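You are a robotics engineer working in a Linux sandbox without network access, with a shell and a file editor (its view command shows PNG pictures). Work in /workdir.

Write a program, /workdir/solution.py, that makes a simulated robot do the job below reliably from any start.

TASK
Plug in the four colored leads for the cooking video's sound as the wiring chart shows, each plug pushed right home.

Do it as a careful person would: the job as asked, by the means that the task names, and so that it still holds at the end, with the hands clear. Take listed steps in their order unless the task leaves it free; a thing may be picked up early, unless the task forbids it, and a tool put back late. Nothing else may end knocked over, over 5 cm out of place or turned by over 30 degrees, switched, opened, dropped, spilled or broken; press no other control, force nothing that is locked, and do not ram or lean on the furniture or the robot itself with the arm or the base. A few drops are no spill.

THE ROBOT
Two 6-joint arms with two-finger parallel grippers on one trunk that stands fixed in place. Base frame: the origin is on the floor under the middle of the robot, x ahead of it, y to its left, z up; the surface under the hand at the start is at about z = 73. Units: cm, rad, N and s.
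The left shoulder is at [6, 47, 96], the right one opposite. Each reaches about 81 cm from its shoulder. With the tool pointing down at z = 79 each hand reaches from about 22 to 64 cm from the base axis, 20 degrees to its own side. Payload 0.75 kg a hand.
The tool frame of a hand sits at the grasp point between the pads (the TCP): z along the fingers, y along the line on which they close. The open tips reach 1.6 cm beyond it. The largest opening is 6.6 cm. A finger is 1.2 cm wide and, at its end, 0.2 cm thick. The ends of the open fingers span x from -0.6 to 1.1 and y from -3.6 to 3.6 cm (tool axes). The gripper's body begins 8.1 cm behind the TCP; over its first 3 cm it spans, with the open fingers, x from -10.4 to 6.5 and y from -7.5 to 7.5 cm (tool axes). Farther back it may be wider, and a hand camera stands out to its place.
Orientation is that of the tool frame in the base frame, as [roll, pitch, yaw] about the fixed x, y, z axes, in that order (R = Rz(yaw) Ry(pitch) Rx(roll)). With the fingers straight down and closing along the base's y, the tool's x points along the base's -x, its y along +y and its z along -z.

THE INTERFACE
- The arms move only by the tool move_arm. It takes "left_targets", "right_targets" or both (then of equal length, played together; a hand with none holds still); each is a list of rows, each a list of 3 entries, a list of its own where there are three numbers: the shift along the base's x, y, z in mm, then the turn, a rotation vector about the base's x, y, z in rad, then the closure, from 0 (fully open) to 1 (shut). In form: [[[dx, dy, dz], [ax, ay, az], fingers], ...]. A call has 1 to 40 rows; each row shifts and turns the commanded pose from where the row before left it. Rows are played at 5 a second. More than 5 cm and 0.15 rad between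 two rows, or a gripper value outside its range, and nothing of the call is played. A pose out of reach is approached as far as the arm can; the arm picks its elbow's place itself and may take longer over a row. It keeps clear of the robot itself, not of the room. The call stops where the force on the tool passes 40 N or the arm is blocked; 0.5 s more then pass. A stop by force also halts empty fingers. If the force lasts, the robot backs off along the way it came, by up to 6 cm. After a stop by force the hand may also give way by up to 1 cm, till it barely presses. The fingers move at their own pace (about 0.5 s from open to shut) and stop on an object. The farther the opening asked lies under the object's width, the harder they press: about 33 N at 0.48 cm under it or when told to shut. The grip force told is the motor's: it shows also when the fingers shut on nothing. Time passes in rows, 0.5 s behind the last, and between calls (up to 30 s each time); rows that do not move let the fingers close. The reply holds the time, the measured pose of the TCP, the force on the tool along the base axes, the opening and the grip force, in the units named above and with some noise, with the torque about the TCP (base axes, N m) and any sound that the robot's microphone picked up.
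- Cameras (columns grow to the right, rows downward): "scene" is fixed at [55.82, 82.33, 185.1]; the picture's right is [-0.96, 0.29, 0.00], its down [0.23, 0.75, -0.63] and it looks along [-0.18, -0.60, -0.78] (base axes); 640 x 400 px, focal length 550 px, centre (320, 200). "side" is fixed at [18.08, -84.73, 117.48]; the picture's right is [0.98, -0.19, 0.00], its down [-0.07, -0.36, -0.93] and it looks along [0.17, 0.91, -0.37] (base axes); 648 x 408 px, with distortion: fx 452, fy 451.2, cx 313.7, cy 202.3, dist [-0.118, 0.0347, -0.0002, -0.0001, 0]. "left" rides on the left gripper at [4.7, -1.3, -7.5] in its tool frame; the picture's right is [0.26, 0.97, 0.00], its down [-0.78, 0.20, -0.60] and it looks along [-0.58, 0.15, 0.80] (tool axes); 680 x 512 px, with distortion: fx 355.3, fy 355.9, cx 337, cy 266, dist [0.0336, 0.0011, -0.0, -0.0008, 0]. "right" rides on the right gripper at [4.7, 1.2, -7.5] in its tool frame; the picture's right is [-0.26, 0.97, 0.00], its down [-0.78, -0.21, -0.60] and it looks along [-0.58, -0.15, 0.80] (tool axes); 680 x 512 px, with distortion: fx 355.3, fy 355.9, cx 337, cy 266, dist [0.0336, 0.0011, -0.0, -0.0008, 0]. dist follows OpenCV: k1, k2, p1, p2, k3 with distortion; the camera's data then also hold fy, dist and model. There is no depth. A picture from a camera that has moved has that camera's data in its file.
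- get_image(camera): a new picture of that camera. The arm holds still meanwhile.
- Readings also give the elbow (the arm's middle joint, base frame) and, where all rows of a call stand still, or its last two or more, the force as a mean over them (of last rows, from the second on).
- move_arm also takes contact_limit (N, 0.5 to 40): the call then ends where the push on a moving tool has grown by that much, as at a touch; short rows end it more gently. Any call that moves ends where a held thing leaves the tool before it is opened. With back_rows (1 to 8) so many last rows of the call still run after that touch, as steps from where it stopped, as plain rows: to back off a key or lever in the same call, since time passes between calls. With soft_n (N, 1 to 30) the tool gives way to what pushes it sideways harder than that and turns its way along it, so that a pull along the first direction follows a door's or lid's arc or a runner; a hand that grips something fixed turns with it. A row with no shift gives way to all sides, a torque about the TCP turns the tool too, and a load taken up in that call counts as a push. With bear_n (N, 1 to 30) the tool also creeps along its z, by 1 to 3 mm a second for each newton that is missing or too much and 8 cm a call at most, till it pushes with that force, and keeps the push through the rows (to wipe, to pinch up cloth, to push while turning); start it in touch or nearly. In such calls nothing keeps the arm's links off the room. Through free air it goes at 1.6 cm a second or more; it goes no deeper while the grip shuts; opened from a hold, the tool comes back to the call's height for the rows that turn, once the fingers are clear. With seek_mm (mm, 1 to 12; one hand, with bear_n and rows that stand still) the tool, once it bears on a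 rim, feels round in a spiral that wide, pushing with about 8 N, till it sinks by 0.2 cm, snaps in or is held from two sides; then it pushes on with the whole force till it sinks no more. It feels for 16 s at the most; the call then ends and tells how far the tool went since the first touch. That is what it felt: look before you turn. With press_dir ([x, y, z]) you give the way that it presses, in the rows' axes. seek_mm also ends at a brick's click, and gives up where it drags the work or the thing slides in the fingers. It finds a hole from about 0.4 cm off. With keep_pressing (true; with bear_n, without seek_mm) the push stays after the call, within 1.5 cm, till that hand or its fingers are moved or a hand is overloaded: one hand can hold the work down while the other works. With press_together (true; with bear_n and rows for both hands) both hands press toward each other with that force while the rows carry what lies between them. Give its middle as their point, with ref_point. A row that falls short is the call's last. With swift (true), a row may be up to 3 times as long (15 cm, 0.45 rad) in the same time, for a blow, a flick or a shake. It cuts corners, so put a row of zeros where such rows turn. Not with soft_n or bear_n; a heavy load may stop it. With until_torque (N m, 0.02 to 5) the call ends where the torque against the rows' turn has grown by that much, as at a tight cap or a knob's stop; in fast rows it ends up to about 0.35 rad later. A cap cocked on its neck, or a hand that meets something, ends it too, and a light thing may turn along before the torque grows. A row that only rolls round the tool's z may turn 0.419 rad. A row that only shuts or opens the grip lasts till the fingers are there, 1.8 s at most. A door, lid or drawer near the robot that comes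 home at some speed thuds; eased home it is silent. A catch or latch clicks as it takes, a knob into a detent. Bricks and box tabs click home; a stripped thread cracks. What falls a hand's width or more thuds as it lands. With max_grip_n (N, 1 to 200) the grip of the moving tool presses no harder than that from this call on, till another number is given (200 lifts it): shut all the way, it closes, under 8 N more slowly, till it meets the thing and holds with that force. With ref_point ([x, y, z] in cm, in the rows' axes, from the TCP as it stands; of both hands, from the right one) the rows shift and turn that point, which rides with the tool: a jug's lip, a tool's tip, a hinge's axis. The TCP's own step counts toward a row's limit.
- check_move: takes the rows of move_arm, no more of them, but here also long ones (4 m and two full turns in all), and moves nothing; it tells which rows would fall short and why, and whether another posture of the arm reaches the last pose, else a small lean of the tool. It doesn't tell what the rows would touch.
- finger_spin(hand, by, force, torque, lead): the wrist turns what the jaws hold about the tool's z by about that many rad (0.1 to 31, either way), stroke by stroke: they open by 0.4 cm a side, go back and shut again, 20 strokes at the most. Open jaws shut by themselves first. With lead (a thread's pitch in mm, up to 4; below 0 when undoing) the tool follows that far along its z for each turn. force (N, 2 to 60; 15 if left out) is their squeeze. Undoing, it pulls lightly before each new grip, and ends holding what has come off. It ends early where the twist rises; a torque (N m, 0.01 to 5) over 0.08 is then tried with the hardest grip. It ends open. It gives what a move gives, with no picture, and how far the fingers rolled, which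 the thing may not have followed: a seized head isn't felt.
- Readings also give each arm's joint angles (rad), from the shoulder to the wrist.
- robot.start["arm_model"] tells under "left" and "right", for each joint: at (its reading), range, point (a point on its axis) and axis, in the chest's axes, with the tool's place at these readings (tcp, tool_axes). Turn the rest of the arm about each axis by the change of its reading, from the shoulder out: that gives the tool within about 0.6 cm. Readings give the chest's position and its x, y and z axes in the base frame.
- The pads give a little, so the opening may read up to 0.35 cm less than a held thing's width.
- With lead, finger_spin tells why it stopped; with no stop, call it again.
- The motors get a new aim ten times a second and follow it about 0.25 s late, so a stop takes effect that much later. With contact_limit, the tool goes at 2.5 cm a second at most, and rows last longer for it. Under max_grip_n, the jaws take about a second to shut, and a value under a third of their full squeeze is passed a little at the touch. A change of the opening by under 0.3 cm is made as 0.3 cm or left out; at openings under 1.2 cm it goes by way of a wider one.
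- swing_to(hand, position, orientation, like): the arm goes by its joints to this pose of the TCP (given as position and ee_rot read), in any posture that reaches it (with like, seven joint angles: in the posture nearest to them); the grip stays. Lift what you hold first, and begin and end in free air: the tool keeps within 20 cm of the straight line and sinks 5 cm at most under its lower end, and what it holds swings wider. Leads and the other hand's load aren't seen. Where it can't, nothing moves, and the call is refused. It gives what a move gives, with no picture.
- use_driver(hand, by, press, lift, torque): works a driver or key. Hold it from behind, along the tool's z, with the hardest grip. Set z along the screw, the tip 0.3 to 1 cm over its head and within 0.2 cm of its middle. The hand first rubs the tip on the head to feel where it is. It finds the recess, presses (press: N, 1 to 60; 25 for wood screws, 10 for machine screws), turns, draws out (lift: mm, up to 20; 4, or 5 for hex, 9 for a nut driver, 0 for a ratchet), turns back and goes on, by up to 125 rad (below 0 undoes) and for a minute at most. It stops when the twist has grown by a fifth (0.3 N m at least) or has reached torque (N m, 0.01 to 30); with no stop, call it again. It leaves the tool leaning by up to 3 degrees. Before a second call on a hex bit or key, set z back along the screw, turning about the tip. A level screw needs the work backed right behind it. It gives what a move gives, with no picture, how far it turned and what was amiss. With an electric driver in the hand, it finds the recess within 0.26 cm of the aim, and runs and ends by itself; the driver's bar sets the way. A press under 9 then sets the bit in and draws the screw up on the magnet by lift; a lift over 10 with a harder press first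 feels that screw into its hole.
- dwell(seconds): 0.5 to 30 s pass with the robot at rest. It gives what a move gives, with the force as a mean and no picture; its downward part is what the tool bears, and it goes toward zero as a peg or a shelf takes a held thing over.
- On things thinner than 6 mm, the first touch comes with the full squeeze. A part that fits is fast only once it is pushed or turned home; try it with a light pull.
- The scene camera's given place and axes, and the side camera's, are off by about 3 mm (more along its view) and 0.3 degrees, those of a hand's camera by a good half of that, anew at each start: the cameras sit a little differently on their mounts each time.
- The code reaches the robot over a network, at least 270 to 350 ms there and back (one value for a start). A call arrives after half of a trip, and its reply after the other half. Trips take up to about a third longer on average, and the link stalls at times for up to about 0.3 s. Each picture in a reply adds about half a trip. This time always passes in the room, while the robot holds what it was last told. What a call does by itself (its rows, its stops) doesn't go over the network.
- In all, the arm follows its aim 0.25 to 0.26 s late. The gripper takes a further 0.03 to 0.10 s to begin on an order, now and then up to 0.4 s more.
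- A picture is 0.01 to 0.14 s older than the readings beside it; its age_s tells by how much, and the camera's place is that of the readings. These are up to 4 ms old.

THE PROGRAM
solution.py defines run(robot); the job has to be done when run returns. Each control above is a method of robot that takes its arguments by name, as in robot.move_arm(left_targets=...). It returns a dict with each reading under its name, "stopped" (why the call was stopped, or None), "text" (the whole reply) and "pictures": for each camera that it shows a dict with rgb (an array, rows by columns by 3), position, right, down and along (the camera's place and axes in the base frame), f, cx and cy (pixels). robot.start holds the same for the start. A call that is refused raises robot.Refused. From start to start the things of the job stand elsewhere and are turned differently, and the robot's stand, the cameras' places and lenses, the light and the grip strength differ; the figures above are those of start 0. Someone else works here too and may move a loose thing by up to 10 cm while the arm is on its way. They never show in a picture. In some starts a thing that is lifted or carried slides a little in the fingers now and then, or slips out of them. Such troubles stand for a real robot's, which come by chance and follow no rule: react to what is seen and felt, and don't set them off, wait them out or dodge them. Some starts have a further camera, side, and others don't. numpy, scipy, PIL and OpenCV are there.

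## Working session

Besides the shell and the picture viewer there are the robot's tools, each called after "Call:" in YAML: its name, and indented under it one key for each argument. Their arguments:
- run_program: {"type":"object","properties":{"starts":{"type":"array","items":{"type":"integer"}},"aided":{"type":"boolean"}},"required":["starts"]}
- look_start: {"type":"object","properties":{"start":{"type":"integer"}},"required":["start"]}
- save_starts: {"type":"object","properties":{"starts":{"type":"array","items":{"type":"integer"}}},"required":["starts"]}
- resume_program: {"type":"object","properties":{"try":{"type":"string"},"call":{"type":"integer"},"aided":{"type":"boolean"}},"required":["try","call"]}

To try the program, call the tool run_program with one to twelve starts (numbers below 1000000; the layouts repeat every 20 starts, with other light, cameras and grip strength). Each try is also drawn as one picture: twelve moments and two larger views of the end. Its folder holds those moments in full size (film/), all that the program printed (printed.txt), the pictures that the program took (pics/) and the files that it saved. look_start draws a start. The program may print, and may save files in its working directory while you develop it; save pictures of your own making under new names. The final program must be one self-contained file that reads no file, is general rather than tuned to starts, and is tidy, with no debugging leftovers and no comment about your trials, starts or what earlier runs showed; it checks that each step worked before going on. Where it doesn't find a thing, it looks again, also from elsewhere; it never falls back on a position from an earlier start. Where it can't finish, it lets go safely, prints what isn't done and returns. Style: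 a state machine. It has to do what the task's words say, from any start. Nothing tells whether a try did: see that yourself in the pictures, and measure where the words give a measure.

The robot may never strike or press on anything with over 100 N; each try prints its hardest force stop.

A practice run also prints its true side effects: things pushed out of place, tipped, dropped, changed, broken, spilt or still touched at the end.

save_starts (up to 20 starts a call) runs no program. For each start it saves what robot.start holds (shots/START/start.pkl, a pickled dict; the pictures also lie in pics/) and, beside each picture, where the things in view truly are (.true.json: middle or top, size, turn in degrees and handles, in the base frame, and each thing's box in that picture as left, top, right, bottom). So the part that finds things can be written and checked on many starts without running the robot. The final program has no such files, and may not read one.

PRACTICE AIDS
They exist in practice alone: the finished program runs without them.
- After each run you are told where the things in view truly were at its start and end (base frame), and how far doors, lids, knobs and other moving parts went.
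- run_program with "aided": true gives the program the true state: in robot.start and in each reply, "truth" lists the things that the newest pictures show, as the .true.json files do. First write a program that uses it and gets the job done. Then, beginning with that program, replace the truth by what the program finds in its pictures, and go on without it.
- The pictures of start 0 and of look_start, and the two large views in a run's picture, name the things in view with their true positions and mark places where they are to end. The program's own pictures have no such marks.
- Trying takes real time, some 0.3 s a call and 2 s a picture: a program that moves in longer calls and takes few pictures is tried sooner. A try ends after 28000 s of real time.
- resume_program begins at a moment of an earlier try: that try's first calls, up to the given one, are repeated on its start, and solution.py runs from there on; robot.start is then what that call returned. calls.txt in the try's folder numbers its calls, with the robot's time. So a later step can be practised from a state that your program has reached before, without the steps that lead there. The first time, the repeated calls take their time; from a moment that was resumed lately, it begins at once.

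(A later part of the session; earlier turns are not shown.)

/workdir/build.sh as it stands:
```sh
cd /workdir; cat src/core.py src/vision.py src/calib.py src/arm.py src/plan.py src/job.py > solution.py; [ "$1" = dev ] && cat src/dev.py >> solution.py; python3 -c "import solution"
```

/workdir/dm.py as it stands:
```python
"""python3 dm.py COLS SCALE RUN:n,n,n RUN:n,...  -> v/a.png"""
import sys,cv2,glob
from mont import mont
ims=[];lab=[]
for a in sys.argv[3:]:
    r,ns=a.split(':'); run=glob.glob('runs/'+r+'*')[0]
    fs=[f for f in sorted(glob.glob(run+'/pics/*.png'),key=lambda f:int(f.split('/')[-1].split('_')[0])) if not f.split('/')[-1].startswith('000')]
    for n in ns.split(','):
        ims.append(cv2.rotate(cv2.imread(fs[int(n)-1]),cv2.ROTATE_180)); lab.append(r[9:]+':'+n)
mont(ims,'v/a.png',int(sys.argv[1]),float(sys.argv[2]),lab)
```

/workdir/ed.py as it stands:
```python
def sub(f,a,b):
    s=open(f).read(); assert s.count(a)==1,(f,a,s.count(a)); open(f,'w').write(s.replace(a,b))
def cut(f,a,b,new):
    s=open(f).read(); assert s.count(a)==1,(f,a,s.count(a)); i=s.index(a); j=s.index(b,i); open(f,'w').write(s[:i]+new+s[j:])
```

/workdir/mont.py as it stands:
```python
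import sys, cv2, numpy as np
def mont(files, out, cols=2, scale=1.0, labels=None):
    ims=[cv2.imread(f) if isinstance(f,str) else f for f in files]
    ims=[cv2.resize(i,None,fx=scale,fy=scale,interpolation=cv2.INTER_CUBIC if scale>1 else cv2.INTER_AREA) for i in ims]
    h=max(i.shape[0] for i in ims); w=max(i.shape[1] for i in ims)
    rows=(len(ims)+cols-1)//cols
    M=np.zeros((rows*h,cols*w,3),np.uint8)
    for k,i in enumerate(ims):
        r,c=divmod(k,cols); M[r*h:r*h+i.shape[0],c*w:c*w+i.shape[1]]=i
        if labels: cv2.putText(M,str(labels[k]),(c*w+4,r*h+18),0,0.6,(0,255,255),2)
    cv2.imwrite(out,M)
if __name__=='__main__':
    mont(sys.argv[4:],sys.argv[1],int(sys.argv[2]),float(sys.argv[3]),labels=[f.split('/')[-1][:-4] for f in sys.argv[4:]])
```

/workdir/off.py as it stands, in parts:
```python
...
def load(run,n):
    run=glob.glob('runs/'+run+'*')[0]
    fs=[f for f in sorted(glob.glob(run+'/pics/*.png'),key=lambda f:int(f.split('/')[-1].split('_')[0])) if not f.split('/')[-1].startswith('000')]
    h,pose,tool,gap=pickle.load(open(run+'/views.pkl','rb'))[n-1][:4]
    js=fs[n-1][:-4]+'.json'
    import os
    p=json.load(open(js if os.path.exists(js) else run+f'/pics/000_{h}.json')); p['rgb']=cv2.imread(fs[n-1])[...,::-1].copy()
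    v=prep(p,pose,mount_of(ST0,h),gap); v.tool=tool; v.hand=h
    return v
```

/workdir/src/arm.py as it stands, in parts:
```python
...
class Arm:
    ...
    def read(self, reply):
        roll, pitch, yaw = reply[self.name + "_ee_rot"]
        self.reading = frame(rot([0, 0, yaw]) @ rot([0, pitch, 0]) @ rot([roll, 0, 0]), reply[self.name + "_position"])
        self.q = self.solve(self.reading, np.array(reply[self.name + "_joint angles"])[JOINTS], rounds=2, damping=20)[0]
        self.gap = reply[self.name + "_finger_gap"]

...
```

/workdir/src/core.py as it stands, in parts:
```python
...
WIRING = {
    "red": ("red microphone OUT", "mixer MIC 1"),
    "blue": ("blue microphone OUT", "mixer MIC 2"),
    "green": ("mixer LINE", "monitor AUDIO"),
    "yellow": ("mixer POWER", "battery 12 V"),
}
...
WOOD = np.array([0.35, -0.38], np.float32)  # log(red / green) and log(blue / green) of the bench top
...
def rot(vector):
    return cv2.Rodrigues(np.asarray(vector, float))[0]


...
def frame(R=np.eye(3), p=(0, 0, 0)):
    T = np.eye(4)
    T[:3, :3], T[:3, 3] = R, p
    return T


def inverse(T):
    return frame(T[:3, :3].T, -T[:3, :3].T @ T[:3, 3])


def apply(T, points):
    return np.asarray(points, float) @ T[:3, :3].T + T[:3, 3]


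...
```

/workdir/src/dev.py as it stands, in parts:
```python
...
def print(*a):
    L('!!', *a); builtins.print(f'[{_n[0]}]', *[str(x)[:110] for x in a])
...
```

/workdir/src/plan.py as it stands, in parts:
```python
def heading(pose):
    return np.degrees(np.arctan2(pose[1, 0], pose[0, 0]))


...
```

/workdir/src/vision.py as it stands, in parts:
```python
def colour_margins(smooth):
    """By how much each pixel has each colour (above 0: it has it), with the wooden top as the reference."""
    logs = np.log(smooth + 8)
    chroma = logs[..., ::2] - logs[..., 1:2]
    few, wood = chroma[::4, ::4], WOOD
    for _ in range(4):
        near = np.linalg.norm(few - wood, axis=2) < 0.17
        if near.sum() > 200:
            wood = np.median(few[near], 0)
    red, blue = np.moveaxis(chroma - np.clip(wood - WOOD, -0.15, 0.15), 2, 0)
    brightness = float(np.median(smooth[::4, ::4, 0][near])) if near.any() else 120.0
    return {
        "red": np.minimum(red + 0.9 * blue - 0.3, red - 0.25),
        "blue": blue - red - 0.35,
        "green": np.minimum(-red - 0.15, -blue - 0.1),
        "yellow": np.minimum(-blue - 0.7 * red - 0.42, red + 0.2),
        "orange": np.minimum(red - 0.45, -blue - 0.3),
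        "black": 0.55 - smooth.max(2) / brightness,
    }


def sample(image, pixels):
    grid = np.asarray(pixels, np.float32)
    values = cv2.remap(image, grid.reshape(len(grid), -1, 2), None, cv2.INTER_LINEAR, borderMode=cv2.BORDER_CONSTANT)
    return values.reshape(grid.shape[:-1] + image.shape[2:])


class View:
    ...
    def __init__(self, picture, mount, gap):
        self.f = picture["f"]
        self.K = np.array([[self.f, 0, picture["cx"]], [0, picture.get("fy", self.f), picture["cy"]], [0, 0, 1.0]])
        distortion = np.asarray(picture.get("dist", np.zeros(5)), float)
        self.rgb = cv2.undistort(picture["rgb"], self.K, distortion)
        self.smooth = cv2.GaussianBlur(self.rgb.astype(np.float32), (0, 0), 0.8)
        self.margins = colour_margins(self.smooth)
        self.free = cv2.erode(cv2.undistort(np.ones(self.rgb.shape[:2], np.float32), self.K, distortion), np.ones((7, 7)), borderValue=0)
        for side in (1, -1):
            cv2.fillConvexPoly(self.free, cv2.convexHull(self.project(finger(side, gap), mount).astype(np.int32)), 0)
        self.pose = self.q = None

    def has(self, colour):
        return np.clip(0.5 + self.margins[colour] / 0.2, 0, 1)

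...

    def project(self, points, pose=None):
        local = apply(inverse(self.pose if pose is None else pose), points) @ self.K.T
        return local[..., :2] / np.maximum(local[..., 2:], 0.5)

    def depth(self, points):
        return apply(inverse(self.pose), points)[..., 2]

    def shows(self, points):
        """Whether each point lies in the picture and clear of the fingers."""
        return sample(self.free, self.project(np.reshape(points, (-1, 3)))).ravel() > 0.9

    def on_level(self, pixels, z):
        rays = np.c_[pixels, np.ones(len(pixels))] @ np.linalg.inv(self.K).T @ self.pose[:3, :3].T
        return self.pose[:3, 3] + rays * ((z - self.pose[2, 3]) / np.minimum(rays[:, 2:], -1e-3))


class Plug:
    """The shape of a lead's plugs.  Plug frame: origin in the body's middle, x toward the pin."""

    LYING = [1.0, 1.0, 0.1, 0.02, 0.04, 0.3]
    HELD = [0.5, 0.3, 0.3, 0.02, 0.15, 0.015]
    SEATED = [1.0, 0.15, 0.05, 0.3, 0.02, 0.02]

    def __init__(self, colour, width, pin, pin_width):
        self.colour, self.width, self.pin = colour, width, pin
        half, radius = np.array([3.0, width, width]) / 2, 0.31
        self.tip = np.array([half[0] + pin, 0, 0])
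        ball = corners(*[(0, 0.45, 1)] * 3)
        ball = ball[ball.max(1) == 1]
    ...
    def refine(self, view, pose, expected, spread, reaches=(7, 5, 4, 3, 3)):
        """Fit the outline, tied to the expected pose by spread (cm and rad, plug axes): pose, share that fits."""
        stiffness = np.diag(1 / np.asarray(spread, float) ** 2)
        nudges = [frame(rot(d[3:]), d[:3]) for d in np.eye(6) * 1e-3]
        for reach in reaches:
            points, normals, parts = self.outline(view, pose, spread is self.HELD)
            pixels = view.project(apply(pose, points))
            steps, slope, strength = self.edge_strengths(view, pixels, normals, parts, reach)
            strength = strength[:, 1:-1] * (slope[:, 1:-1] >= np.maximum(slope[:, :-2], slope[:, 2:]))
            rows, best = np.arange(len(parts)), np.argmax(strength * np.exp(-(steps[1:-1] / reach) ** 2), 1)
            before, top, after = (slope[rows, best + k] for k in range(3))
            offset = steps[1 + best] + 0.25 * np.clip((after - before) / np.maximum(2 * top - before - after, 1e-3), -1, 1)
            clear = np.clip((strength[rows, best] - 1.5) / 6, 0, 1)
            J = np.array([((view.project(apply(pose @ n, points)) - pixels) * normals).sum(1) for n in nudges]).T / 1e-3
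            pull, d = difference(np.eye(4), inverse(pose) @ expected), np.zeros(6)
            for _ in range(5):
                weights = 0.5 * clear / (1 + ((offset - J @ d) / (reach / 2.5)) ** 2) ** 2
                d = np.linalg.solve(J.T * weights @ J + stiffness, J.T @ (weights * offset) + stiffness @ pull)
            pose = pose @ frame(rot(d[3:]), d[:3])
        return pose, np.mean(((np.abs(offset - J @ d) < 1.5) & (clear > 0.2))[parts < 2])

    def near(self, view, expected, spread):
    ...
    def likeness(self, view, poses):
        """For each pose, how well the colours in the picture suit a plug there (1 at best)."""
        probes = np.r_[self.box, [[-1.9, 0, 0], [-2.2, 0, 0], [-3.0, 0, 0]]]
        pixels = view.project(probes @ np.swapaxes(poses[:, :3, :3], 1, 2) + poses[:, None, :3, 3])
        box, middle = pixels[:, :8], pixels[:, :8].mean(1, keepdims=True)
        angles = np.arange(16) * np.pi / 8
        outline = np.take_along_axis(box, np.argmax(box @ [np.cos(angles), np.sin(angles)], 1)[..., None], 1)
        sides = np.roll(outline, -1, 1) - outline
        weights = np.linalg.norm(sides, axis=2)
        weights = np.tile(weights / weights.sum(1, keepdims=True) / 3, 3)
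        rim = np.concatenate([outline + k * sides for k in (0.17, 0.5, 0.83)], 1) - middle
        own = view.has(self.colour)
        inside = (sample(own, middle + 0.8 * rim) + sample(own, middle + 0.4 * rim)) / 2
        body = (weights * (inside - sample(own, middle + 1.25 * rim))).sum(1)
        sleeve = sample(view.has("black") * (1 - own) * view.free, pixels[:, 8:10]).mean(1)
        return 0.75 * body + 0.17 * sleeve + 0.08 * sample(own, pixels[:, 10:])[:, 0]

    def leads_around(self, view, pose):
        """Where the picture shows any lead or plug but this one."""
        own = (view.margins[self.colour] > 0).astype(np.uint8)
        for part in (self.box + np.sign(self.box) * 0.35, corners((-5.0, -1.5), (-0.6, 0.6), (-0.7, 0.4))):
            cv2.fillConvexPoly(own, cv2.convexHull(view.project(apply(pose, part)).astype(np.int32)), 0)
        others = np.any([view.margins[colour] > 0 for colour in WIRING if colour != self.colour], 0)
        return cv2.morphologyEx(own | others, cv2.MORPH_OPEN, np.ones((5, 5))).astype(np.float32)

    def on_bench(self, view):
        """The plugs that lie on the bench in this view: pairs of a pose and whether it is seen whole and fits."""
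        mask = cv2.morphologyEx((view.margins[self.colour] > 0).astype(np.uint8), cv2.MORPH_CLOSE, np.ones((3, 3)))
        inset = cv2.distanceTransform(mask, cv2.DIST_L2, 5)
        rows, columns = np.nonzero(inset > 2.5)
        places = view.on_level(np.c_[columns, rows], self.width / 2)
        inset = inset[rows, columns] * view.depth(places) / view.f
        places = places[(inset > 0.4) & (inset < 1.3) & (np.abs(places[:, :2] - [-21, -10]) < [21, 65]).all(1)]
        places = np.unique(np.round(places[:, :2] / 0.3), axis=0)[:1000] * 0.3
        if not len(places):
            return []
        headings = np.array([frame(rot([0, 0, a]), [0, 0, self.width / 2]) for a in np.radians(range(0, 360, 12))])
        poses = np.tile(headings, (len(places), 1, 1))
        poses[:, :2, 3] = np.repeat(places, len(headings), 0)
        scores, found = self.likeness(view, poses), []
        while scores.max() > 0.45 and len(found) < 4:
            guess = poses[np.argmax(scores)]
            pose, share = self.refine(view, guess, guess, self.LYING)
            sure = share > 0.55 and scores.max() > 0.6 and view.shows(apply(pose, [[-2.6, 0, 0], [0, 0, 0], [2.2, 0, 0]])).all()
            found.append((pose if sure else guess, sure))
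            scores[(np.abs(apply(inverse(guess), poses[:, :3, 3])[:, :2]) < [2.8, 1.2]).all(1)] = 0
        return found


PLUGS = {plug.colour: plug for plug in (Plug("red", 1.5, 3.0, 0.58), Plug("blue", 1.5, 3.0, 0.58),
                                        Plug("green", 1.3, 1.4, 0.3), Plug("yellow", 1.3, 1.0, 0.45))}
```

View /workdir/v/a.png

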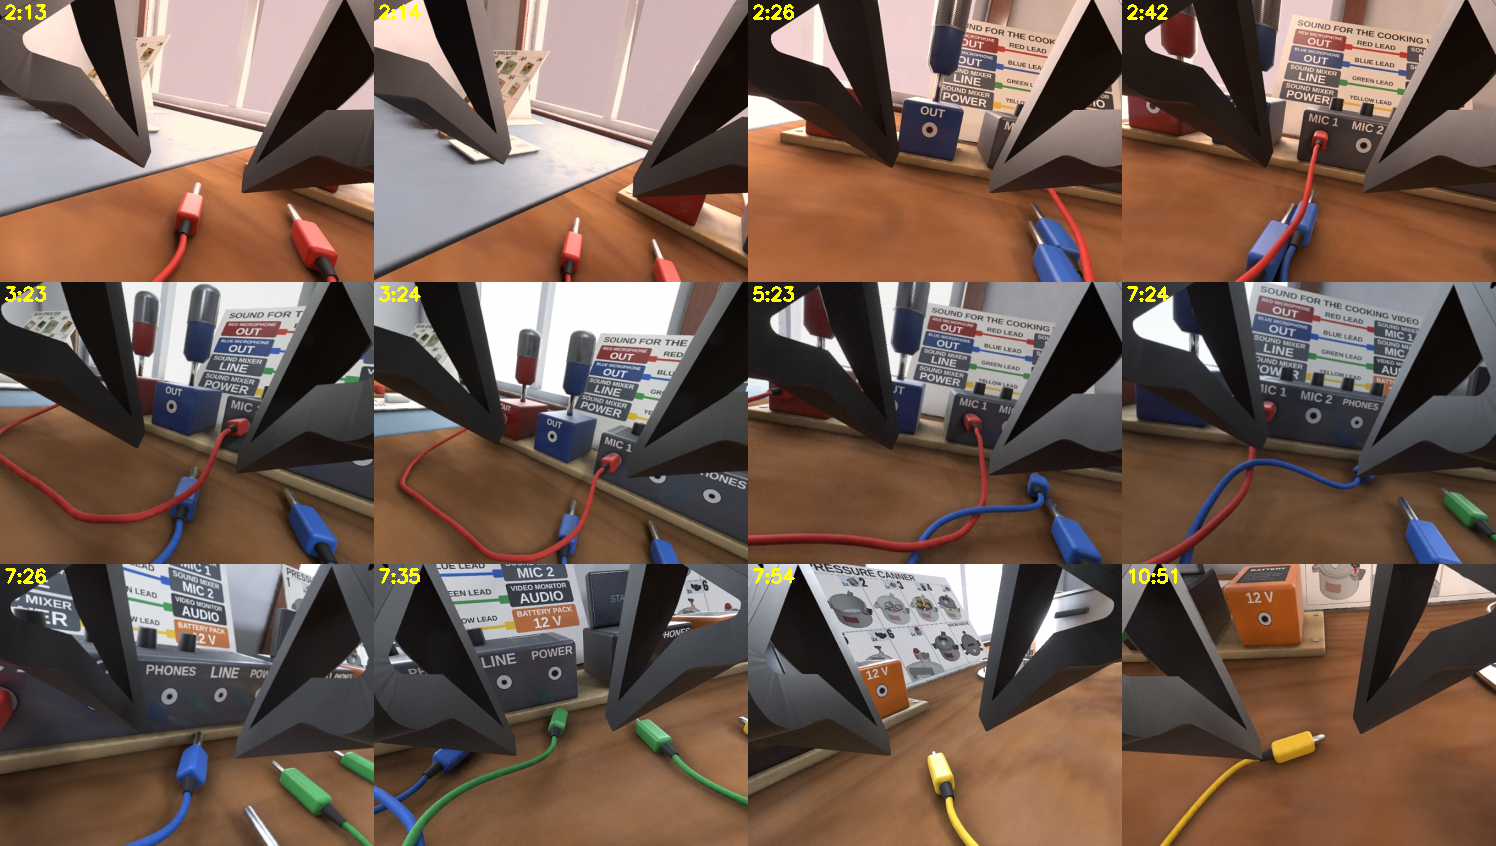

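```bash
cd /workdir && grep -E '^\[(1[7-9]|2[0-4]) ' runs/020_start7/log.txt | cut -c1-130; ls runs/020_start7/film; python3 dm.py 4 0.55 020_start7:3,18,19,20,21,22,23,24 020_start5:17,18,21,22
```

```text
[17 c54 t105]    short red microphone OUT -0.09 share 0.90
[17 c54 t105] mixer MIC 1 left tilt 29 at [-14.9   9.    0.7] 27 
[20 c66 t121]    grip True [-0.03 -0.1   1.37] pitch -0.6 share 0.91 ring False gap 1.38 tip [-9.13 10.41 -1.97]
[20 c67 t125]   align roll 0
[21 c69 t126]    grip True [-0.05 -0.07  1.41] pitch -1.2 share 0.88 ring True gap 1.38 tip [-2.41 -1.19 -0.5 ]
[21 c75 t145]    seek from [-0.31  0.1  -0.04] to [ 2.81 -0.06 -0.22] calls 1
[22 c76 t145]    grip True [-0.06 -0.08  1.38] pitch -3.5 share 0.91 ring False gap 1.38 tip [ 2.8  -0.02 -0.01]
[22 c79 t155]    push 12:0.02(20,0.5)* 15:-0.02(21,0.6)* to [ 3.02  0.   -0.11]
[23 c83 t161]    short mixer MIC 1 0.04 share 0.88
[23 c83 t161] blue microphone OUT left tilt 41 at [-8.5 -4.7  0.8] -14 
[24 c85 t164] !! blue microphone OUT: the plug is not where it was
00_0s.png
01_24s.png
02_64s.png
03_103s.png
04_131s.png
05_170s.png
06_236s.png
07_296s.png
08_375s.png
09_466s.png
10_641s.png
11_741s.png
```

View /workdir/v/a.png

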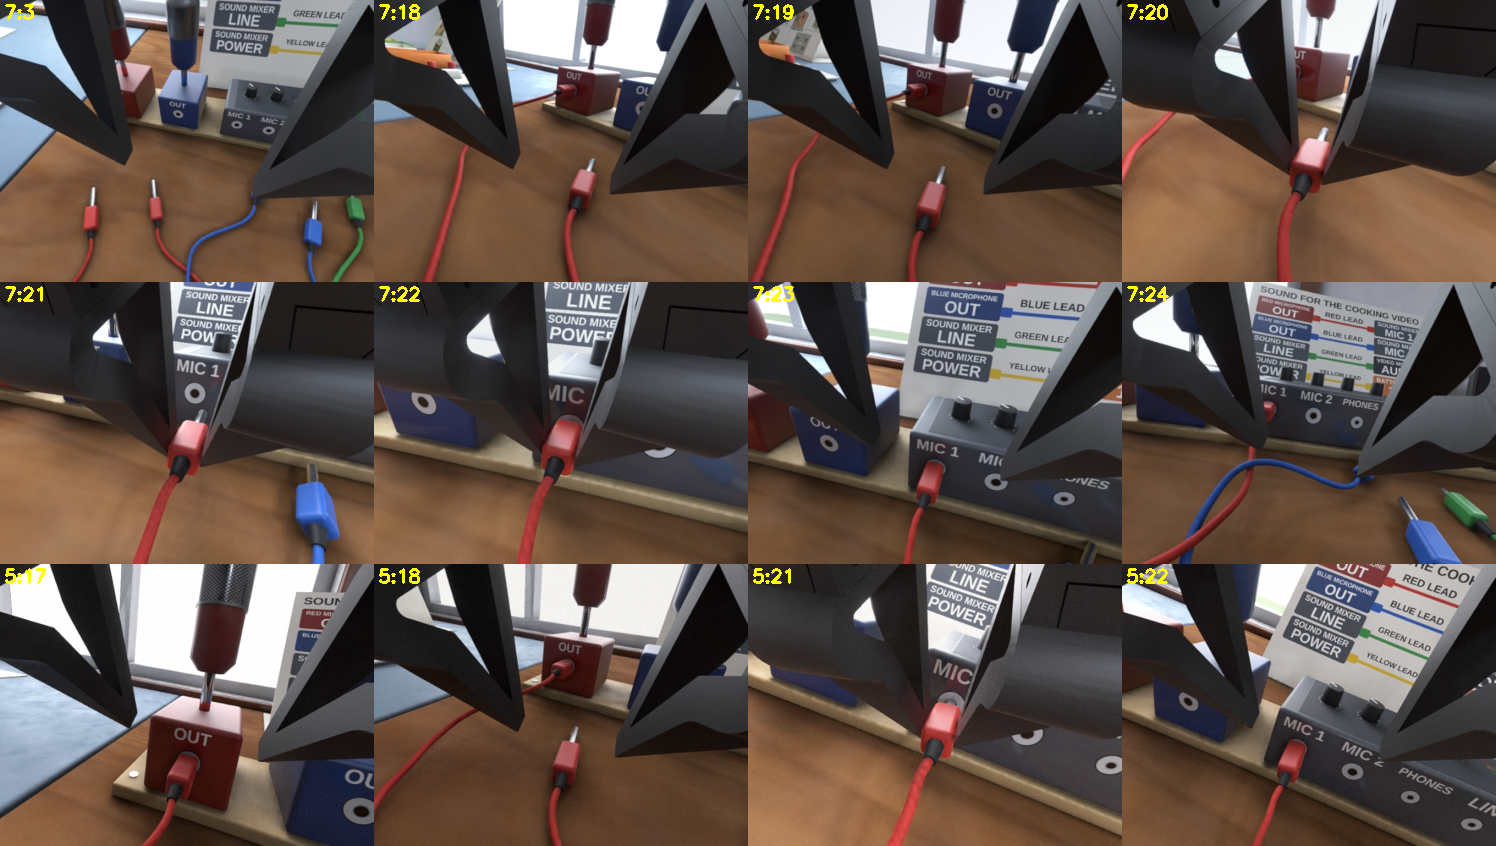

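```bash
cd /workdir && python3 - <<'EOF'
import pickle,numpy as np
np.set_printoptions(precision=2,suppress=True,linewidth=200)
m=pickle.load(open('runs/020_start2/moves.pkl','rb'))
L=[(i,x) for i,x in enumerate(m) if x[0]=='left']
big=[(i,x) for i,x in L if np.linalg.norm(x[9][:3])>1.2]
print(len(m),len(L),len(big))
for i,x in big[:8]+L[-5:]: print(i,x[4],x[9][:3],np.degrees(x[9][3:]),x[8][:3])
for r in ('020_start8','020_start10','020_start3'):
    m=pickle.load(open(f'runs/{r}/moves.pkl','rb')); b=np.array([x[9] for x in m]); print(r,np.percentile(np.abs(b[:,:3]),[50,95,100],axis=0).ravel(),np.percentile(np.degrees(np.abs(b[:,3:])).max(1),[50,95,100]))
EOF
cat > t8.py <<'EOF'
from off import *
for a in sys.argv[1:]:
    r,n,c=a.split(':'); v=load(r,int(n)); P=PLUGS[c]
    lk=Plug.likeness; rf=Plug.refine; out=[]
    def l2(s,view,poses):
        x=lk(s,view,poses); out.append('top %.2f'%x.max()); return x
    def r2(s,*a,**k):
        x=rf(s,*a,**k); out.append('share %.2f'%x[1]); return x
    Plug.likeness=l2; Plug.refine=r2
    f=P.on_bench(v); Plug.likeness=lk; Plug.refine=rf
    print(a,out,[(p[:3,3].round(1),round(heading(p)),s) for p,s in f])
EOF
python3 t8.py 020_start2:13:red 020_start2:14:red 020_start2:26:blue 020_start2:42:blue 020_start3:23:blue 020_start3:24:blue 020_start7:26:blue 020_start7:35:green 020_start7:54:yellow 020_start10:51:yellow; python3 - <<'EOF'
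import sys; sys.path.insert(0,'/workdir')
import os; os.chdir('/workdir')
from off import *
ims=[]
for r,n,c in (('020_start2',13,'red'),('020_start2',14,'red'),('020_start7',54,'yellow'),('020_start3',23,'blue')):
    v=load(r,n); im=v.rgb[:260,200:480,::-1].copy(); h=(v.has(c)[:260,200:480]*255).astype(np.uint8); k=(v.has('black')[:260,200:480]*255).astype(np.uint8)
    ims+=[cv2.rotate(im,1),cv2.rotate(np.dstack([k,h,h]),1)]
mont(ims,'v/a.png',4,1.2,['']*8)
EOF
```

```text
217 103 26
40 [ 1.02  0.28  2.2  -1.37  0.54  2.04] [-0.58  0.51 -1.09] [0.72 0.15 0.38] [ 3.5 -4.3 -4.7]
42 [ 1.04  0.25  1.72 -0.13  1.14  1.1 ] [-0.46  0.76 -0.89] [-0.12  0.23 -0.38] [ 3.7 -6.  -0.5]
59 [ 1.09  0.62  1.77 -1.18  0.67  1.94] [-0.43  0.54 -1.02] [-0.14 -0.06  0.12] [-2.6  5.2  2.4]
63 [ 1.03  0.76  1.7  -1.3   0.6   2.03] [-0.61  0.53 -1.09] [-0.4   0.07  0.21] [-2.5  4.5  5.5]
64 [ 1.03  0.76  1.7  -1.33  0.6   2.06] [-0.9   0.64 -1.5 ] [0.11 0.74 0.06] [ 2.5 -0.6  6.4]
65 [ 1.03  0.76  1.7  -1.34  0.59  2.07] [-0.93  0.7  -1.69] [0.43 0.9  0.04] [-1.7  3.   7.9]
85 [ 1.11  0.52  1.97 -1.34  0.59  2.06] [-0.45  0.08 -1.16] [-0.31 -0.02  0.22] [-2.2  5.   2.7]
87 [ 1.05  0.65  1.88 -1.44  0.53  2.12] [-0.53  0.32 -1.13] [0.02 0.04 0.4 ] [ 1.  -3.   2.3]
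212 [ 1.    0.72  1.56 -0.74  0.72  1.58] [-0.27  0.26 -1.06] [-0.5  -0.08  0.09] [-4.2  5.8  2.1]
213 [ 1.    0.74  1.56 -0.76  0.71  1.61] [-0.25  0.41 -1.09] [-0.35  0.05  0.12] [ 0.  -0.2  2.8]
214 [ 1.    0.75  1.56 -0.77  0.7   1.63] [-0.31  0.6  -1.53] [0.07 0.39 0.12] [-3.   2.8  7.4]
215 [ 1.    0.76  1.55 -0.78  0.7   1.63] [-0.47  0.92 -2.54] [0.36 0.96 0.21] [-10.7  10.6  20.3]
216 [ 1.01  0.76  1.55 -0.81  0.69  1.65] [-0.8   1.39 -3.85] [0.9  2.45 0.78] [-6.6  3.8 29.2]
020_start8 [0.34 0.24 0.45 0.59 0.46 0.96 0.72 0.72 1.22] [0.56 1.14 1.42]
020_start10 [0.32 0.21 0.43 0.63 0.48 0.91 0.72 0.79 1.23] [0.62 1.39 2.1 ]
020_start3 [0.37 0.24 0.47 0.63 0.8  1.27 0.82 0.9  1.39] [0.72 1.44 1.71]
020_start2:13:red ['top 0.74', 'share 0.82'] [(array([-8.7, 18.3,  0.8]), 36, np.False_)]
020_start2:14:red ['top 0.62', 'share 0.17', 'share 0.82'] [(array([-7.8, 18.3,  0.8]), -24, np.False_), (array([-13.2,  25.2,   0.8]), 36, np.False_)]
020_start2:26:blue ['top 0.65', 'share 0.61', 'share 0.32'] [(array([-9.9, -0.3,  0.7]), -4, np.True_), (array([-12.3,   1.2,   0.8]), -168, np.False_)]
020_start2:42:blue ['top 0.66', 'share 0.63', 'share 0.28'] [(array([-9.9, -0.1,  0.8]), -5, np.True_), (array([-12.3,   1.8,   0.8]), 108, np.False_)]
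020_start3:23:blue ['top 0.83', 'share 0.87'] [(array([-6.9, -7.2,  0.8]), 24, np.False_)]
020_start3:24:blue ['top 0.71', 'share 0.33', 'share 0.64'] [(array([-6. , -6.9,  0.8]), -144, np.False_), (array([-10.3,  -0. ,   0.8]), 23, np.True_)]
020_start7:26:blue ['top 0.76', 'share 0.34'] [(array([ -3.3, -11.1,   0.8]), 168, np.False_)]
020_start7:35:green ['top 0.97', 'share 0.79', 'share 0.81'] [(array([ -7.5, -25.8,   0.6]), -12, np.False_), (array([ -2.5, -19.3,   0.6]), -26, np.True_)]
020_start7:54:yellow [] []
020_start10:51:yellow ['top 0.91', 'share 0.94'] [(array([-12.9, -47.1,   0.6]), -72, np.False_)]
```

View /workdir/v/a.png

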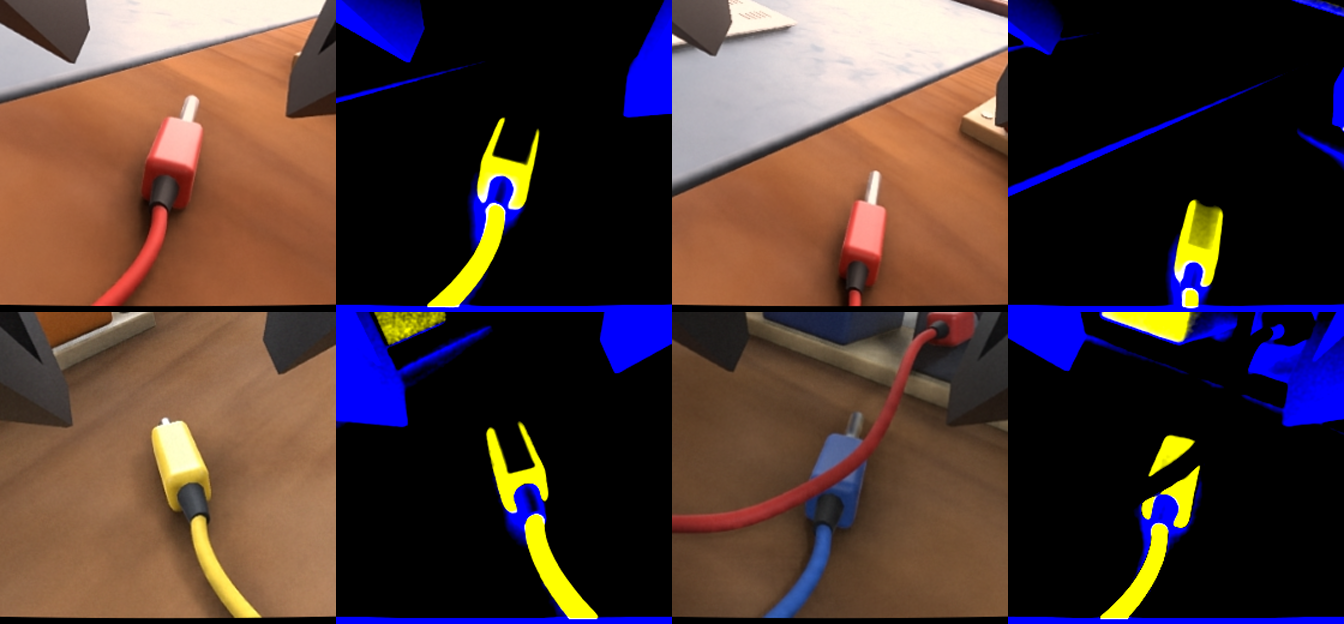

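```bash
cd /workdir && cat > h1.py <<'EOF'
from off import *
def bal(smooth):
    logs=np.log(smooth+8); chroma=logs[...,::2]-logs[...,1:2]; few,wood=chroma[::4,::4],WOOD
    for _ in range(4):
        near=np.linalg.norm(few-wood,axis=2)<0.17
        if near.sum()>200: wood=np.median(few[near],0)
    c=np.clip(wood-WOOD,-.15,.15)
    return smooth*np.exp([-c[0],0,-c[1]]).astype(np.float32),wood
rows=[]
for r in sorted(glob.glob('runs/020*')):
    r=r[5:]; H=np.zeros((60,90)); W=[]
    for n in range(13,60,2):
        v=load(r,n); b,w=bal(v.smooth); W.append(w); hsv=cv2.cvtColor(b/255,cv2.COLOR_RGB2HSV)
        ys,xs=np.mgrid[0:512:2,0:680:2]; P=v.on_level(np.c_[xs.ravel(),ys.ravel()],0.5)
        ok=(P[:,0]<-2.5)&(P[:,1]<27)&(P[:,1]>-55)&(P[:,0]>-35)&(v.free[::2,::2].ravel()>.9)&(hsv[::2,::2,2].ravel()>.25)
        h=(hsv[::2,::2,0].ravel()[ok]+20)%360; s=hsv[::2,::2,1].ravel()[ok]
        H+=np.histogram2d(s,h,bins=(60,90),range=((0,1),(0,90)))[0]
    im=cv2.applyColorMap((np.log1p(H[::-1])/np.log1p(H.max())*255).astype(np.uint8),cv2.COLORMAP_JET); im=cv2.resize(im,None,fx=5,fy=4,interpolation=0)
    for k in range(0,90,10): cv2.line(im,(k*5,0),(k*5,8),(255,255,255)); cv2.putText(im,str(k-20),(k*5,20),0,.4,(255,255,255))
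    rows.append(im); print(r,np.percentile(W,[5,50,95],axis=0).ravel())
mont(rows,'v/a.png',3,1,['']*6)
EOF
python3 h1.py
```

```text
020_start10 [ 0.37 -0.41  0.39 -0.39  0.42 -0.37]
020_start2 [ 0.34 -0.45  0.48 -0.43  0.5  -0.38]
020_start3 [ 0.28 -0.37  0.31 -0.34  0.33 -0.33]
020_start5 [ 0.33 -0.34  0.34 -0.33  0.35 -0.32]
020_start7 [ 0.3  -0.33  0.31 -0.32  0.31 -0.3 ]
020_start8 [ 0.31 -0.46  0.32 -0.43  0.36 -0.39]
```

View /workdir/v/a.png

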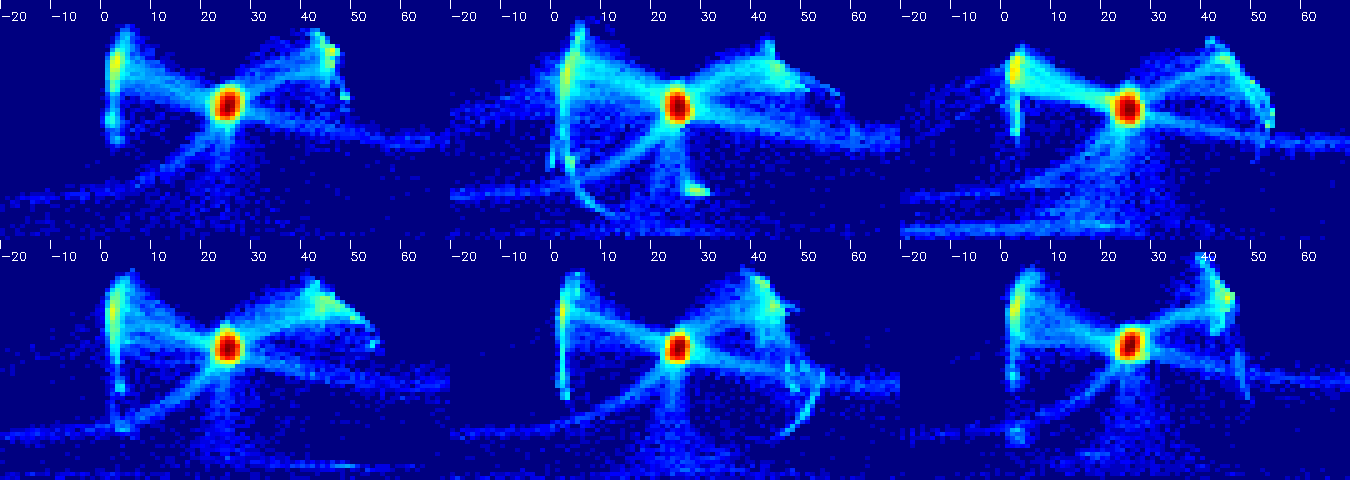

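```bash
cd /workdir && python3 - <<'EOF'
import cv2,json,glob,pickle,numpy as np
from mont import mont
ims=[];lab=[]
for s in range(20):
    st=pickle.load(open(f'shots/{s}/start.pkl','rb')); p=st['pictures']['scene']
    R=np.array([p['right'],p['down'],p['along']]); 
    t=json.load(open(f'shots/{s}/pics/000_scene.true.json'))['things']
    k=[x for x in t if 'knob' in x['name']]; dx,dy=(0,0) if max(x['centre'][0] for x in k)>55 else (-5,-10)
    ys,xs=np.mgrid[0:150,0:370]; P=np.stack([53+dx-ys/4.2,42+dy-xs/4.2,73.4+0*xs],-1)
    c=(P-p['position'])@R.T; uv=(c[...,:2]/c[...,2:]*p['f']+[p['cx'],p['cy']]).astype(np.float32)
    ims.append(cv2.remap(p['rgb'][...,::-1].copy(),uv,None,cv2.INTER_CUBIC)); lab.append(str(s))
mont(ims,'v/a.png',4,1,lab)
EOF
```

```text
(no output)
```

View /workdir/v/a.png

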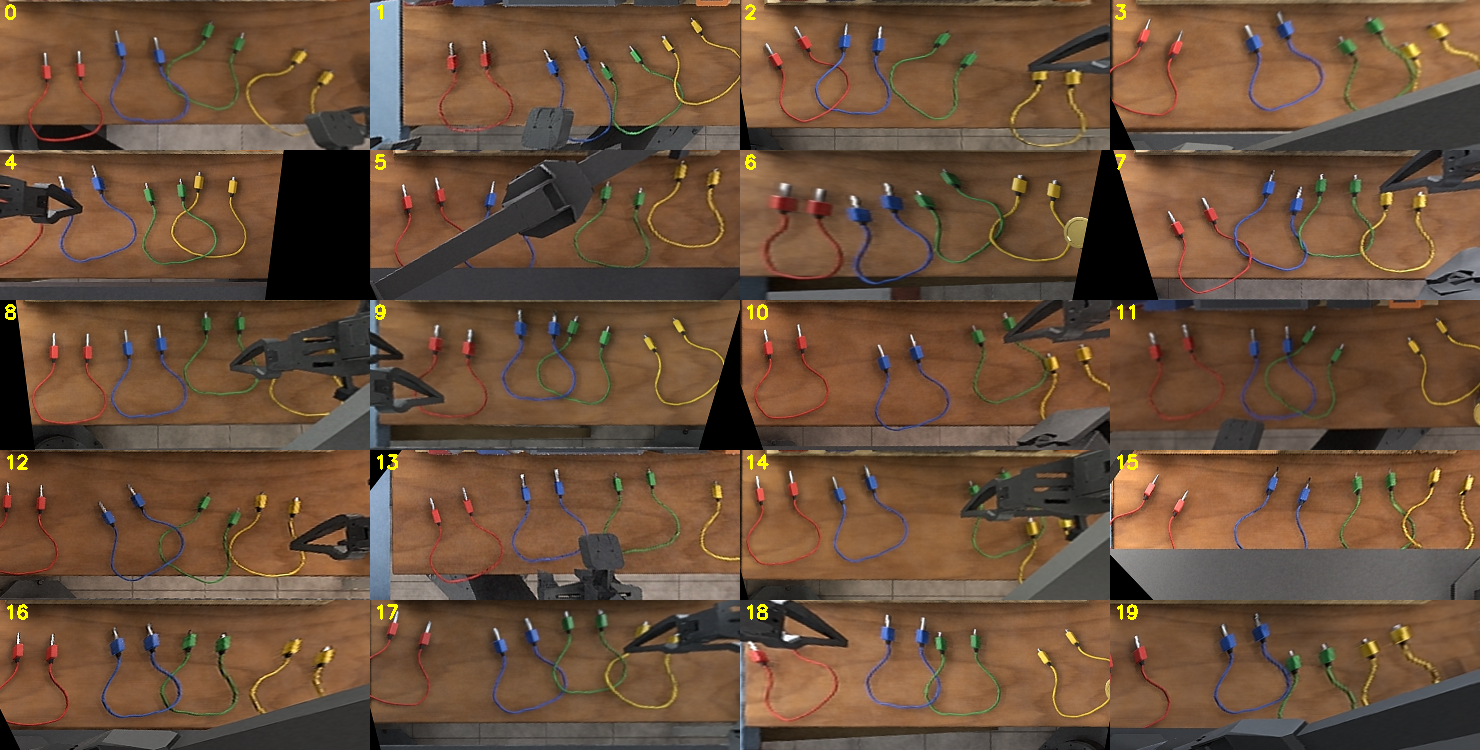

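```bash
cd /workdir && cp -r src src_020 && python3 - <<'EOF'
from ed import *
f='src/vision.py'
cut(f,'''    return {
        "red": np.minimum(red + 0.9''','def sample(','''    light = smooth.max(2)
    glare = light / min(1.4 * brightness, 220) - 1

    def either(plain, pale):
        return np.maximum(np.min(plain, 0), np.min(pale + [glare], 0))

    return {
        "red": either([red + 0.9 * blue - 0.3, red - 0.25], [red + 2 * blue, red - 0.13]),
        "blue": either([blue - red - 0.35], [blue - red - 0.28]),
        "green": either([-red - 0.15, -blue - 0.1], [-red - 0.08, -blue - 0.05]),
        "yellow": either([-blue - 0.7 * red - 0.42, red + 0.2], [-blue - 3 * red, -blue - 0.2, red + 0.1]),
        "orange": np.minimum(red - 0.45, -blue - 0.3),
        "black": 0.55 - light / brightness,
    }


''')
sub(f,'''    def project(self, points''','''    def others(self, colour):
        """Where the picture shows the colour of another lead."""
        return np.any([self.margins[other] > 0 for other in WIRING if other != colour], 0).astype(np.uint8)

    def project(self, points''')
sub(f,"        self.pose = self.q = None\n","        self.pose = self.tool = self.q = None\n        self.sockets, self.plugs = [], {}\n")
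sub(f,'''        return pose, np.mean(((np.abs(offset - J @ d) < 1.5) & (clear > 0.2))[parts < 2])
''','''        seen = (parts < 2) & (sample(view.others(self.colour), pixels - 3 * normals).ravel() == 0)
        fits = seen & (np.abs(offset - J @ d) < 1.5) & (clear > 0.2)
        return pose, fits.sum() / max(seen.sum(), 0.7 * np.sum(parts < 2))
''')
sub(f,'''        own = view.has(self.colour)
        inside = (sample(own, middle + 0.8 * rim) + sample(own, middle + 0.4 * rim)) / 2
''','''        own = view.has(self.colour)
        maybe = np.maximum(own, np.float32(0.5) * view.others(self.colour))
        inside = (sample(maybe, middle + 0.8 * rim) + sample(maybe, middle + 0.4 * rim)) / 2
''')
sub(f,'''        others = np.any([view.margins[colour] > 0 for colour in WIRING if colour != self.colour], 0)
        return cv2.morphologyEx(own | others,''','''        return cv2.morphologyEx(own | view.others(self.colour),''')
cut(f,'    def on_bench(','PLUGS = {','''    def on_bench(self, view):
        """The plugs that lie on the bench in this view: pairs of a pose and whether it is seen whole and fits."""
        own = cv2.morphologyEx((view.margins[self.colour] > 0).astype(np.uint8), cv2.MORPH_OPEN, np.ones((3, 3)))
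        mask = cv2.morphologyEx(own | view.others(self.colour), cv2.MORPH_CLOSE, np.ones((5, 5)))
        inset = cv2.distanceTransform(mask & cv2.dilate(own, np.ones((19, 19))), cv2.DIST_L2, 5)
        rows, columns = np.nonzero(inset > 2.5)
        places = view.on_level(np.c_[columns, rows], self.width / 2)
        inset = inset[rows, columns] * view.depth(places) / view.f
        places = places[(inset > 0.45) & (inset < 1.8) & (np.abs(places[:, :2] - [-21, -10]) < [21, 65]).all(1)]
        places = np.unique(np.round(places[:, :2] / 0.3), axis=0)[:1000] * 0.3
        if not len(places):
            return []
        headings = np.array([frame(rot([0, 0, a]), [0, 0, self.width / 2]) for a in np.radians(range(0, 360, 12))])
        poses = np.tile(headings, (len(places), 1, 1))
        poses[:, :2, 3] = np.repeat(places, len(headings), 0)
        scores, found = self.likeness(view, poses), []
        while scores.max() > 0.45 and len(found) < 4:
            best = poses[np.argmax(scores)]
            nearby = (np.abs(apply(inverse(best), poses[:, :3, 3])[:, :2]) < [2.8, 1.2]).all(1)
            opposite = poses[np.argmax(scores * nearby * (poses[:, :3, 0] @ best[:3, 0] < -0.7))]
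            on_edge = frame(rot([np.pi / 4, 0, 0]), [0, 0, 0.2 * self.width])
            fits = []
            for guess, spread in ((best, self.LYING), (opposite, self.LYING), (best @ on_edge, self.ASKEW), (opposite @ on_edge, self.ASKEW)):
                pose, share = self.refine(view, guess, guess, spread)
                fits.append((share - 0.04 * len(fits), pose))
                if share > 0.8:
                    break
            share, pose = max(fits, key=lambda fit: fit[0])
            whole = view.shows(apply(pose, [[-2.6, 0, 0], [0, 0, 0], [2.2, 0, 0]])).all()
            if share > 0.4 or scores.max() > 0.6:
                found.append((pose if share > 0.5 else best, share > 0.6 and scores.max() > 0.55 and whole))
            scores[nearby] = 0
        return found


''')
sub(f,"    HELD = [","    ASKEW = [1.0, 0.3, 0.3, 0.4, 0.12, 0.2]\n    HELD = [")
EOF
python3 t8.py 020_start2:13:red 020_start2:14:red 020_start2:26:blue 020_start2:42:blue 020_start3:23:blue 020_start3:24:blue 020_start7:26:blue 020_start7:35:green 020_start7:54:yellow 020_start10:51:yellow | sed 's/np\.//g;s/array//g;s/share //g'
```

```text
020_start2:13:red ['top 0.83', '0.86', '0.83'] [(([-9.3, 18. ,  0.9]), 31, False_), (([-13.3,  24.9,   0.8]), 31, True_)]
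020_start2:14:red ['top 0.70', '0.83', '0.18', '0.18', '0.26', '0.34'] [(([-13.3,  25. ,   0.7]), 31, True_), (([-7.8, 18.3,  0.8]), -24, False_)]
020_start2:26:blue ['top 0.65', '0.63', '0.67', '0.27', '0.34', '0.32', '0.27', '0.31', '0.26'] [(([-9.9, -0.2,  0.7]), -4, True_)]
020_start2:42:blue ['top 0.72', '0.72', '0.90', '0.24', '0.17', '0.25', '0.12'] [(([-10. ,  -0.1,   0.8]), 175, True_), (([-13.5,   1.5,   0.8]), 132, False_)]
020_start3:23:blue ['top 0.83', '0.87', '0.77', '0.51', '0.17', '0.20'] [(([-7.2, -7.4,  0.9]), 24, False_), (([-10.3,  -0. ,   0.9]), 23, True_)]
020_start3:24:blue ['top 0.71', '0.33', '0.28', '0.33', '0.17', '0.86'] [(([-6. , -6.9,  0.8]), -144, False_), (([-10.3,  -0. ,   0.8]), 23, True_)]
020_start7:26:blue ['top 0.76', '0.34', '0.26', '0.36', '0.90'] [(([ -4.2, -10.5,   1.3]), -36, True_)]
020_start7:35:green ['top 0.98', '0.78', '0.81', '0.81'] [(([ -7.7, -25.7,   0.7]), -9, False_), (([ -2.5, -19.3,   0.6]), -26, True_)]
020_start7:54:yellow ['top 0.71', '0.89'] [(([-11.4, -40.8,   0.8]), -33, True_)]
020_start10:51:yellow ['top 0.90', '0.94'] [(([-12.9, -47.3,   0.8]), -70, False_)]
```

```bash
cd /workdir && python3 - <<'EOF'
from ed import *
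f='src/vision.py'
sub(f,"((best, self.LYING), (opposite, self.LYING), (best @ on_edge, self.ASKEW), (opposite @ on_edge, self.ASKEW))","((best, self.LYING), (best @ on_edge, self.ASKEW), (opposite, self.LYING), (opposite @ on_edge, self.ASKEW))")
sub(f,"                if share > 0.8:\n","                if share > 0.65:\n")
EOF
cat > t9.py <<'EOF'
import sys
from off import *
if sys.argv[1]=='old': exec(open('src_020/vision.py').read().replace('np.maximum(local[..., 2:], 0.5)','np.maximum(local[..., 2:], 0.5)')); import off; off.View=View
E=[];false=[];uns=0;t0=time.time()
for r in sys.argv[2:]:
    for run in sorted(glob.glob('runs/'+r+'*')):
        s=int(run.split('start')[1])%20; t=json.load(open(f'shots/{s}/pics/000_scene.true.json'))['things']
        for c in ('left','right','side'):
            try: t+=json.load(open(f'shots/{s}/pics/000_{c}.true.json'))['things']
            except: pass
        o=np.array([52.8,9.0]) if max(x['centre'][0] for x in t if 'knob' in x['name'])>55 else np.array([47.8,-1.0])
        for n in range(1,13):
            v=load(run[5:],n)
            if not pickle.load(open(run+'/views.pkl','rb'))[n-1][5]: continue
            for c,P in PLUGS.items():
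                T=[]
                for x in t:
                    if x['name']==c+' plug':
                        h=np.radians(x['yaw']+90); T.append((np.array(x['centre'][:2])-o-(P.pin-1)/2*np.array([np.cos(h),np.sin(h)]),x['yaw']+90))
                for p,sure in P.on_bench(v):
                    d,h=min(((np.linalg.norm(p[:2,3]-a),(heading(p)-b+180)%360-180) for a,b in T),default=(9,0))
                    if sure and d<1.5 and abs(h)<20: E.append((d,abs(h)))
                    elif sure or d>3: false.append((run[9:],n,c,p[:2,3].round(),round(h),bool(sure)))
                    else: uns+=1
print(len(E),np.percentile(E,[50,90,100],axis=0).ravel(),'unsure',uns,'time',time.time()-t0); print(false)
EOF
(python3 t9.py old 020 019 015_start0 > /tmp/o.txt &  python3 t9.py new 020 019 015_start0 > /tmp/n.txt; wait); cat /tmp/o.txt /tmp/n.txt | sed 's/array//g' | cut -c1-1500
```

```text
190 [0.11 0.41 0.19 1.26 0.35 5.53] unsure 115 time 26.86859631538391
[('start10', 8, 'yellow', ([-22., -67.]), -64, False), ('start2', 8, 'red', ([-20., -63.]), -126, False), ('start2', 8, 'yellow', ([-20., -67.]), -41, False), ('start2', 9, 'yellow', ([-21., -38.]), -173, False), ('start3', 8, 'yellow', ([-21., -67.]), -71, False), ('start3', 9, 'yellow', ([-18., -39.]), 157, False), ('start5', 7, 'yellow', ([ -9., -40.]), 167, False), ('start5', 8, 'yellow', ([-20., -67.]), -37, False), ('start7', 8, 'yellow', ([-21., -67.]), -43, False), ('start8', 8, 'yellow', ([-22., -67.]), -38, False), ('start8', 9, 'yellow', ([-14., -38.]), 178, False), ('start6', 8, 'yellow', ([-21., -67.]), -27, False), ('start6', 9, 'yellow', ([-13., -34.]), 179, False), ('start6', 9, 'yellow', ([-14., -42.]), 177, False), ('start9', 8, 'yellow', ([-21., -67.]), -67, False), ('start0', 1, 'red', ([-17.,  18.]),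 152, False), ('start0', 1, 'blue', ([-10.,   1.]), -169, False), ('start0', 2, 'red', ([-17.,  18.]), -2, True), ('start0', 2, 'red', ([-16.,  10.]), -172, False), ('start0', 3, 'red', ([-17.,  18.]), 0, True), ('start0', 3, 'red', ([-17.,  10.]), -1, True), ('start0', 3, 'blue', ([-13.,  -9.]), -1, True), ('start0', 3, 'blue', ([-12.,   1.]), 1, True), ('start0', 4, 'blue', ([-12.,   1.]), 2, True), ('start0', 4, 'blue', ([-13.,  -8.]), -166, False), ('start0', 4, 'green', ([ -7., -20.]), 1, True), ('start0', 5, 'blue', ([-11.,   1.]), -169, False), ('start0', 7, 'green', ([-11., -27.]), 1, True), ('start0', 7, 'green', ([ -7., -20.]), 2, True), ('start0', 7
190 [0.11 0.41 0.19 1.27 0.35 5.53] unsure 98 time 37.71669340133667
[('start10', 8, 'green', ([-15., -40.]), 1, True), ('start10', 9, 'green', ([-16., -40.]), -7, True), ('start2', 8, 'yellow', ([-20., -67.]), -41, False), ('start3', 8, 'green', ([-13., -36.]), 15, False), ('start3', 9, 'green', ([-13., -36.]), 12, True), ('start3', 9, 'green', ([-16., -38.]), 155, False), ('start3', 9, 'yellow', ([-17., -38.]), 148, True), ('start3', 11, 'green', ([-13., -36.]), 6, False), ('start7', 8, 'yellow', ([-21., -67.]), -43, False), ('start6', 8, 'yellow', ([-21., -67.]), -27, False), ('start6', 8, 'yellow', ([-17., -31.]), 143, False), ('start6', 9, 'green', ([-16., -31.]), -47, False), ('start6', 9, 'yellow', ([-16., -31.]), 143, False), ('start9', 8, 'yellow', ([-21., -67.]), -67, False), ('start0', 1, 'red', ([-17.,  18.]), 179, False), ('start0', 1, 'blue', ([-10.,   1.]), -169, False), ('start0', 2, 'red', ([-17.,  18.]), -2, True), ('start0', 2, 'red', ([-17.,  10.]), 179, False), ('start0', 3, 'red', ([-17.,  18.]), 0, True), ('start0', 3, 'red', ([-17.,  10.]), -1, True), ('start0', 3, 'blue', ([-13.,  -9.]), -1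, True), ('start0', 3, 'blue', ([-12.,   1.]), 1, True), ('start0', 4, 'blue', ([-12.,   1.]), 2, True), ('start0', 4, 'blue', ([-13.,  -8.]), -179, False), ('start0', 4, 'green', ([ -7., -20.]), 1, True), ('start0', 5, 'blue', ([-11.,   1.]), -169, False), ('start0', 7, 'green', ([ -7., -20.]), 2, True), ('start0', 7, 'green', ([-11., -27.]), 1, True), ('start0', 7, 'yellow', ([-14., -42.]), 0, True), ('start0', 7, 'yellow', ([-19.,
```

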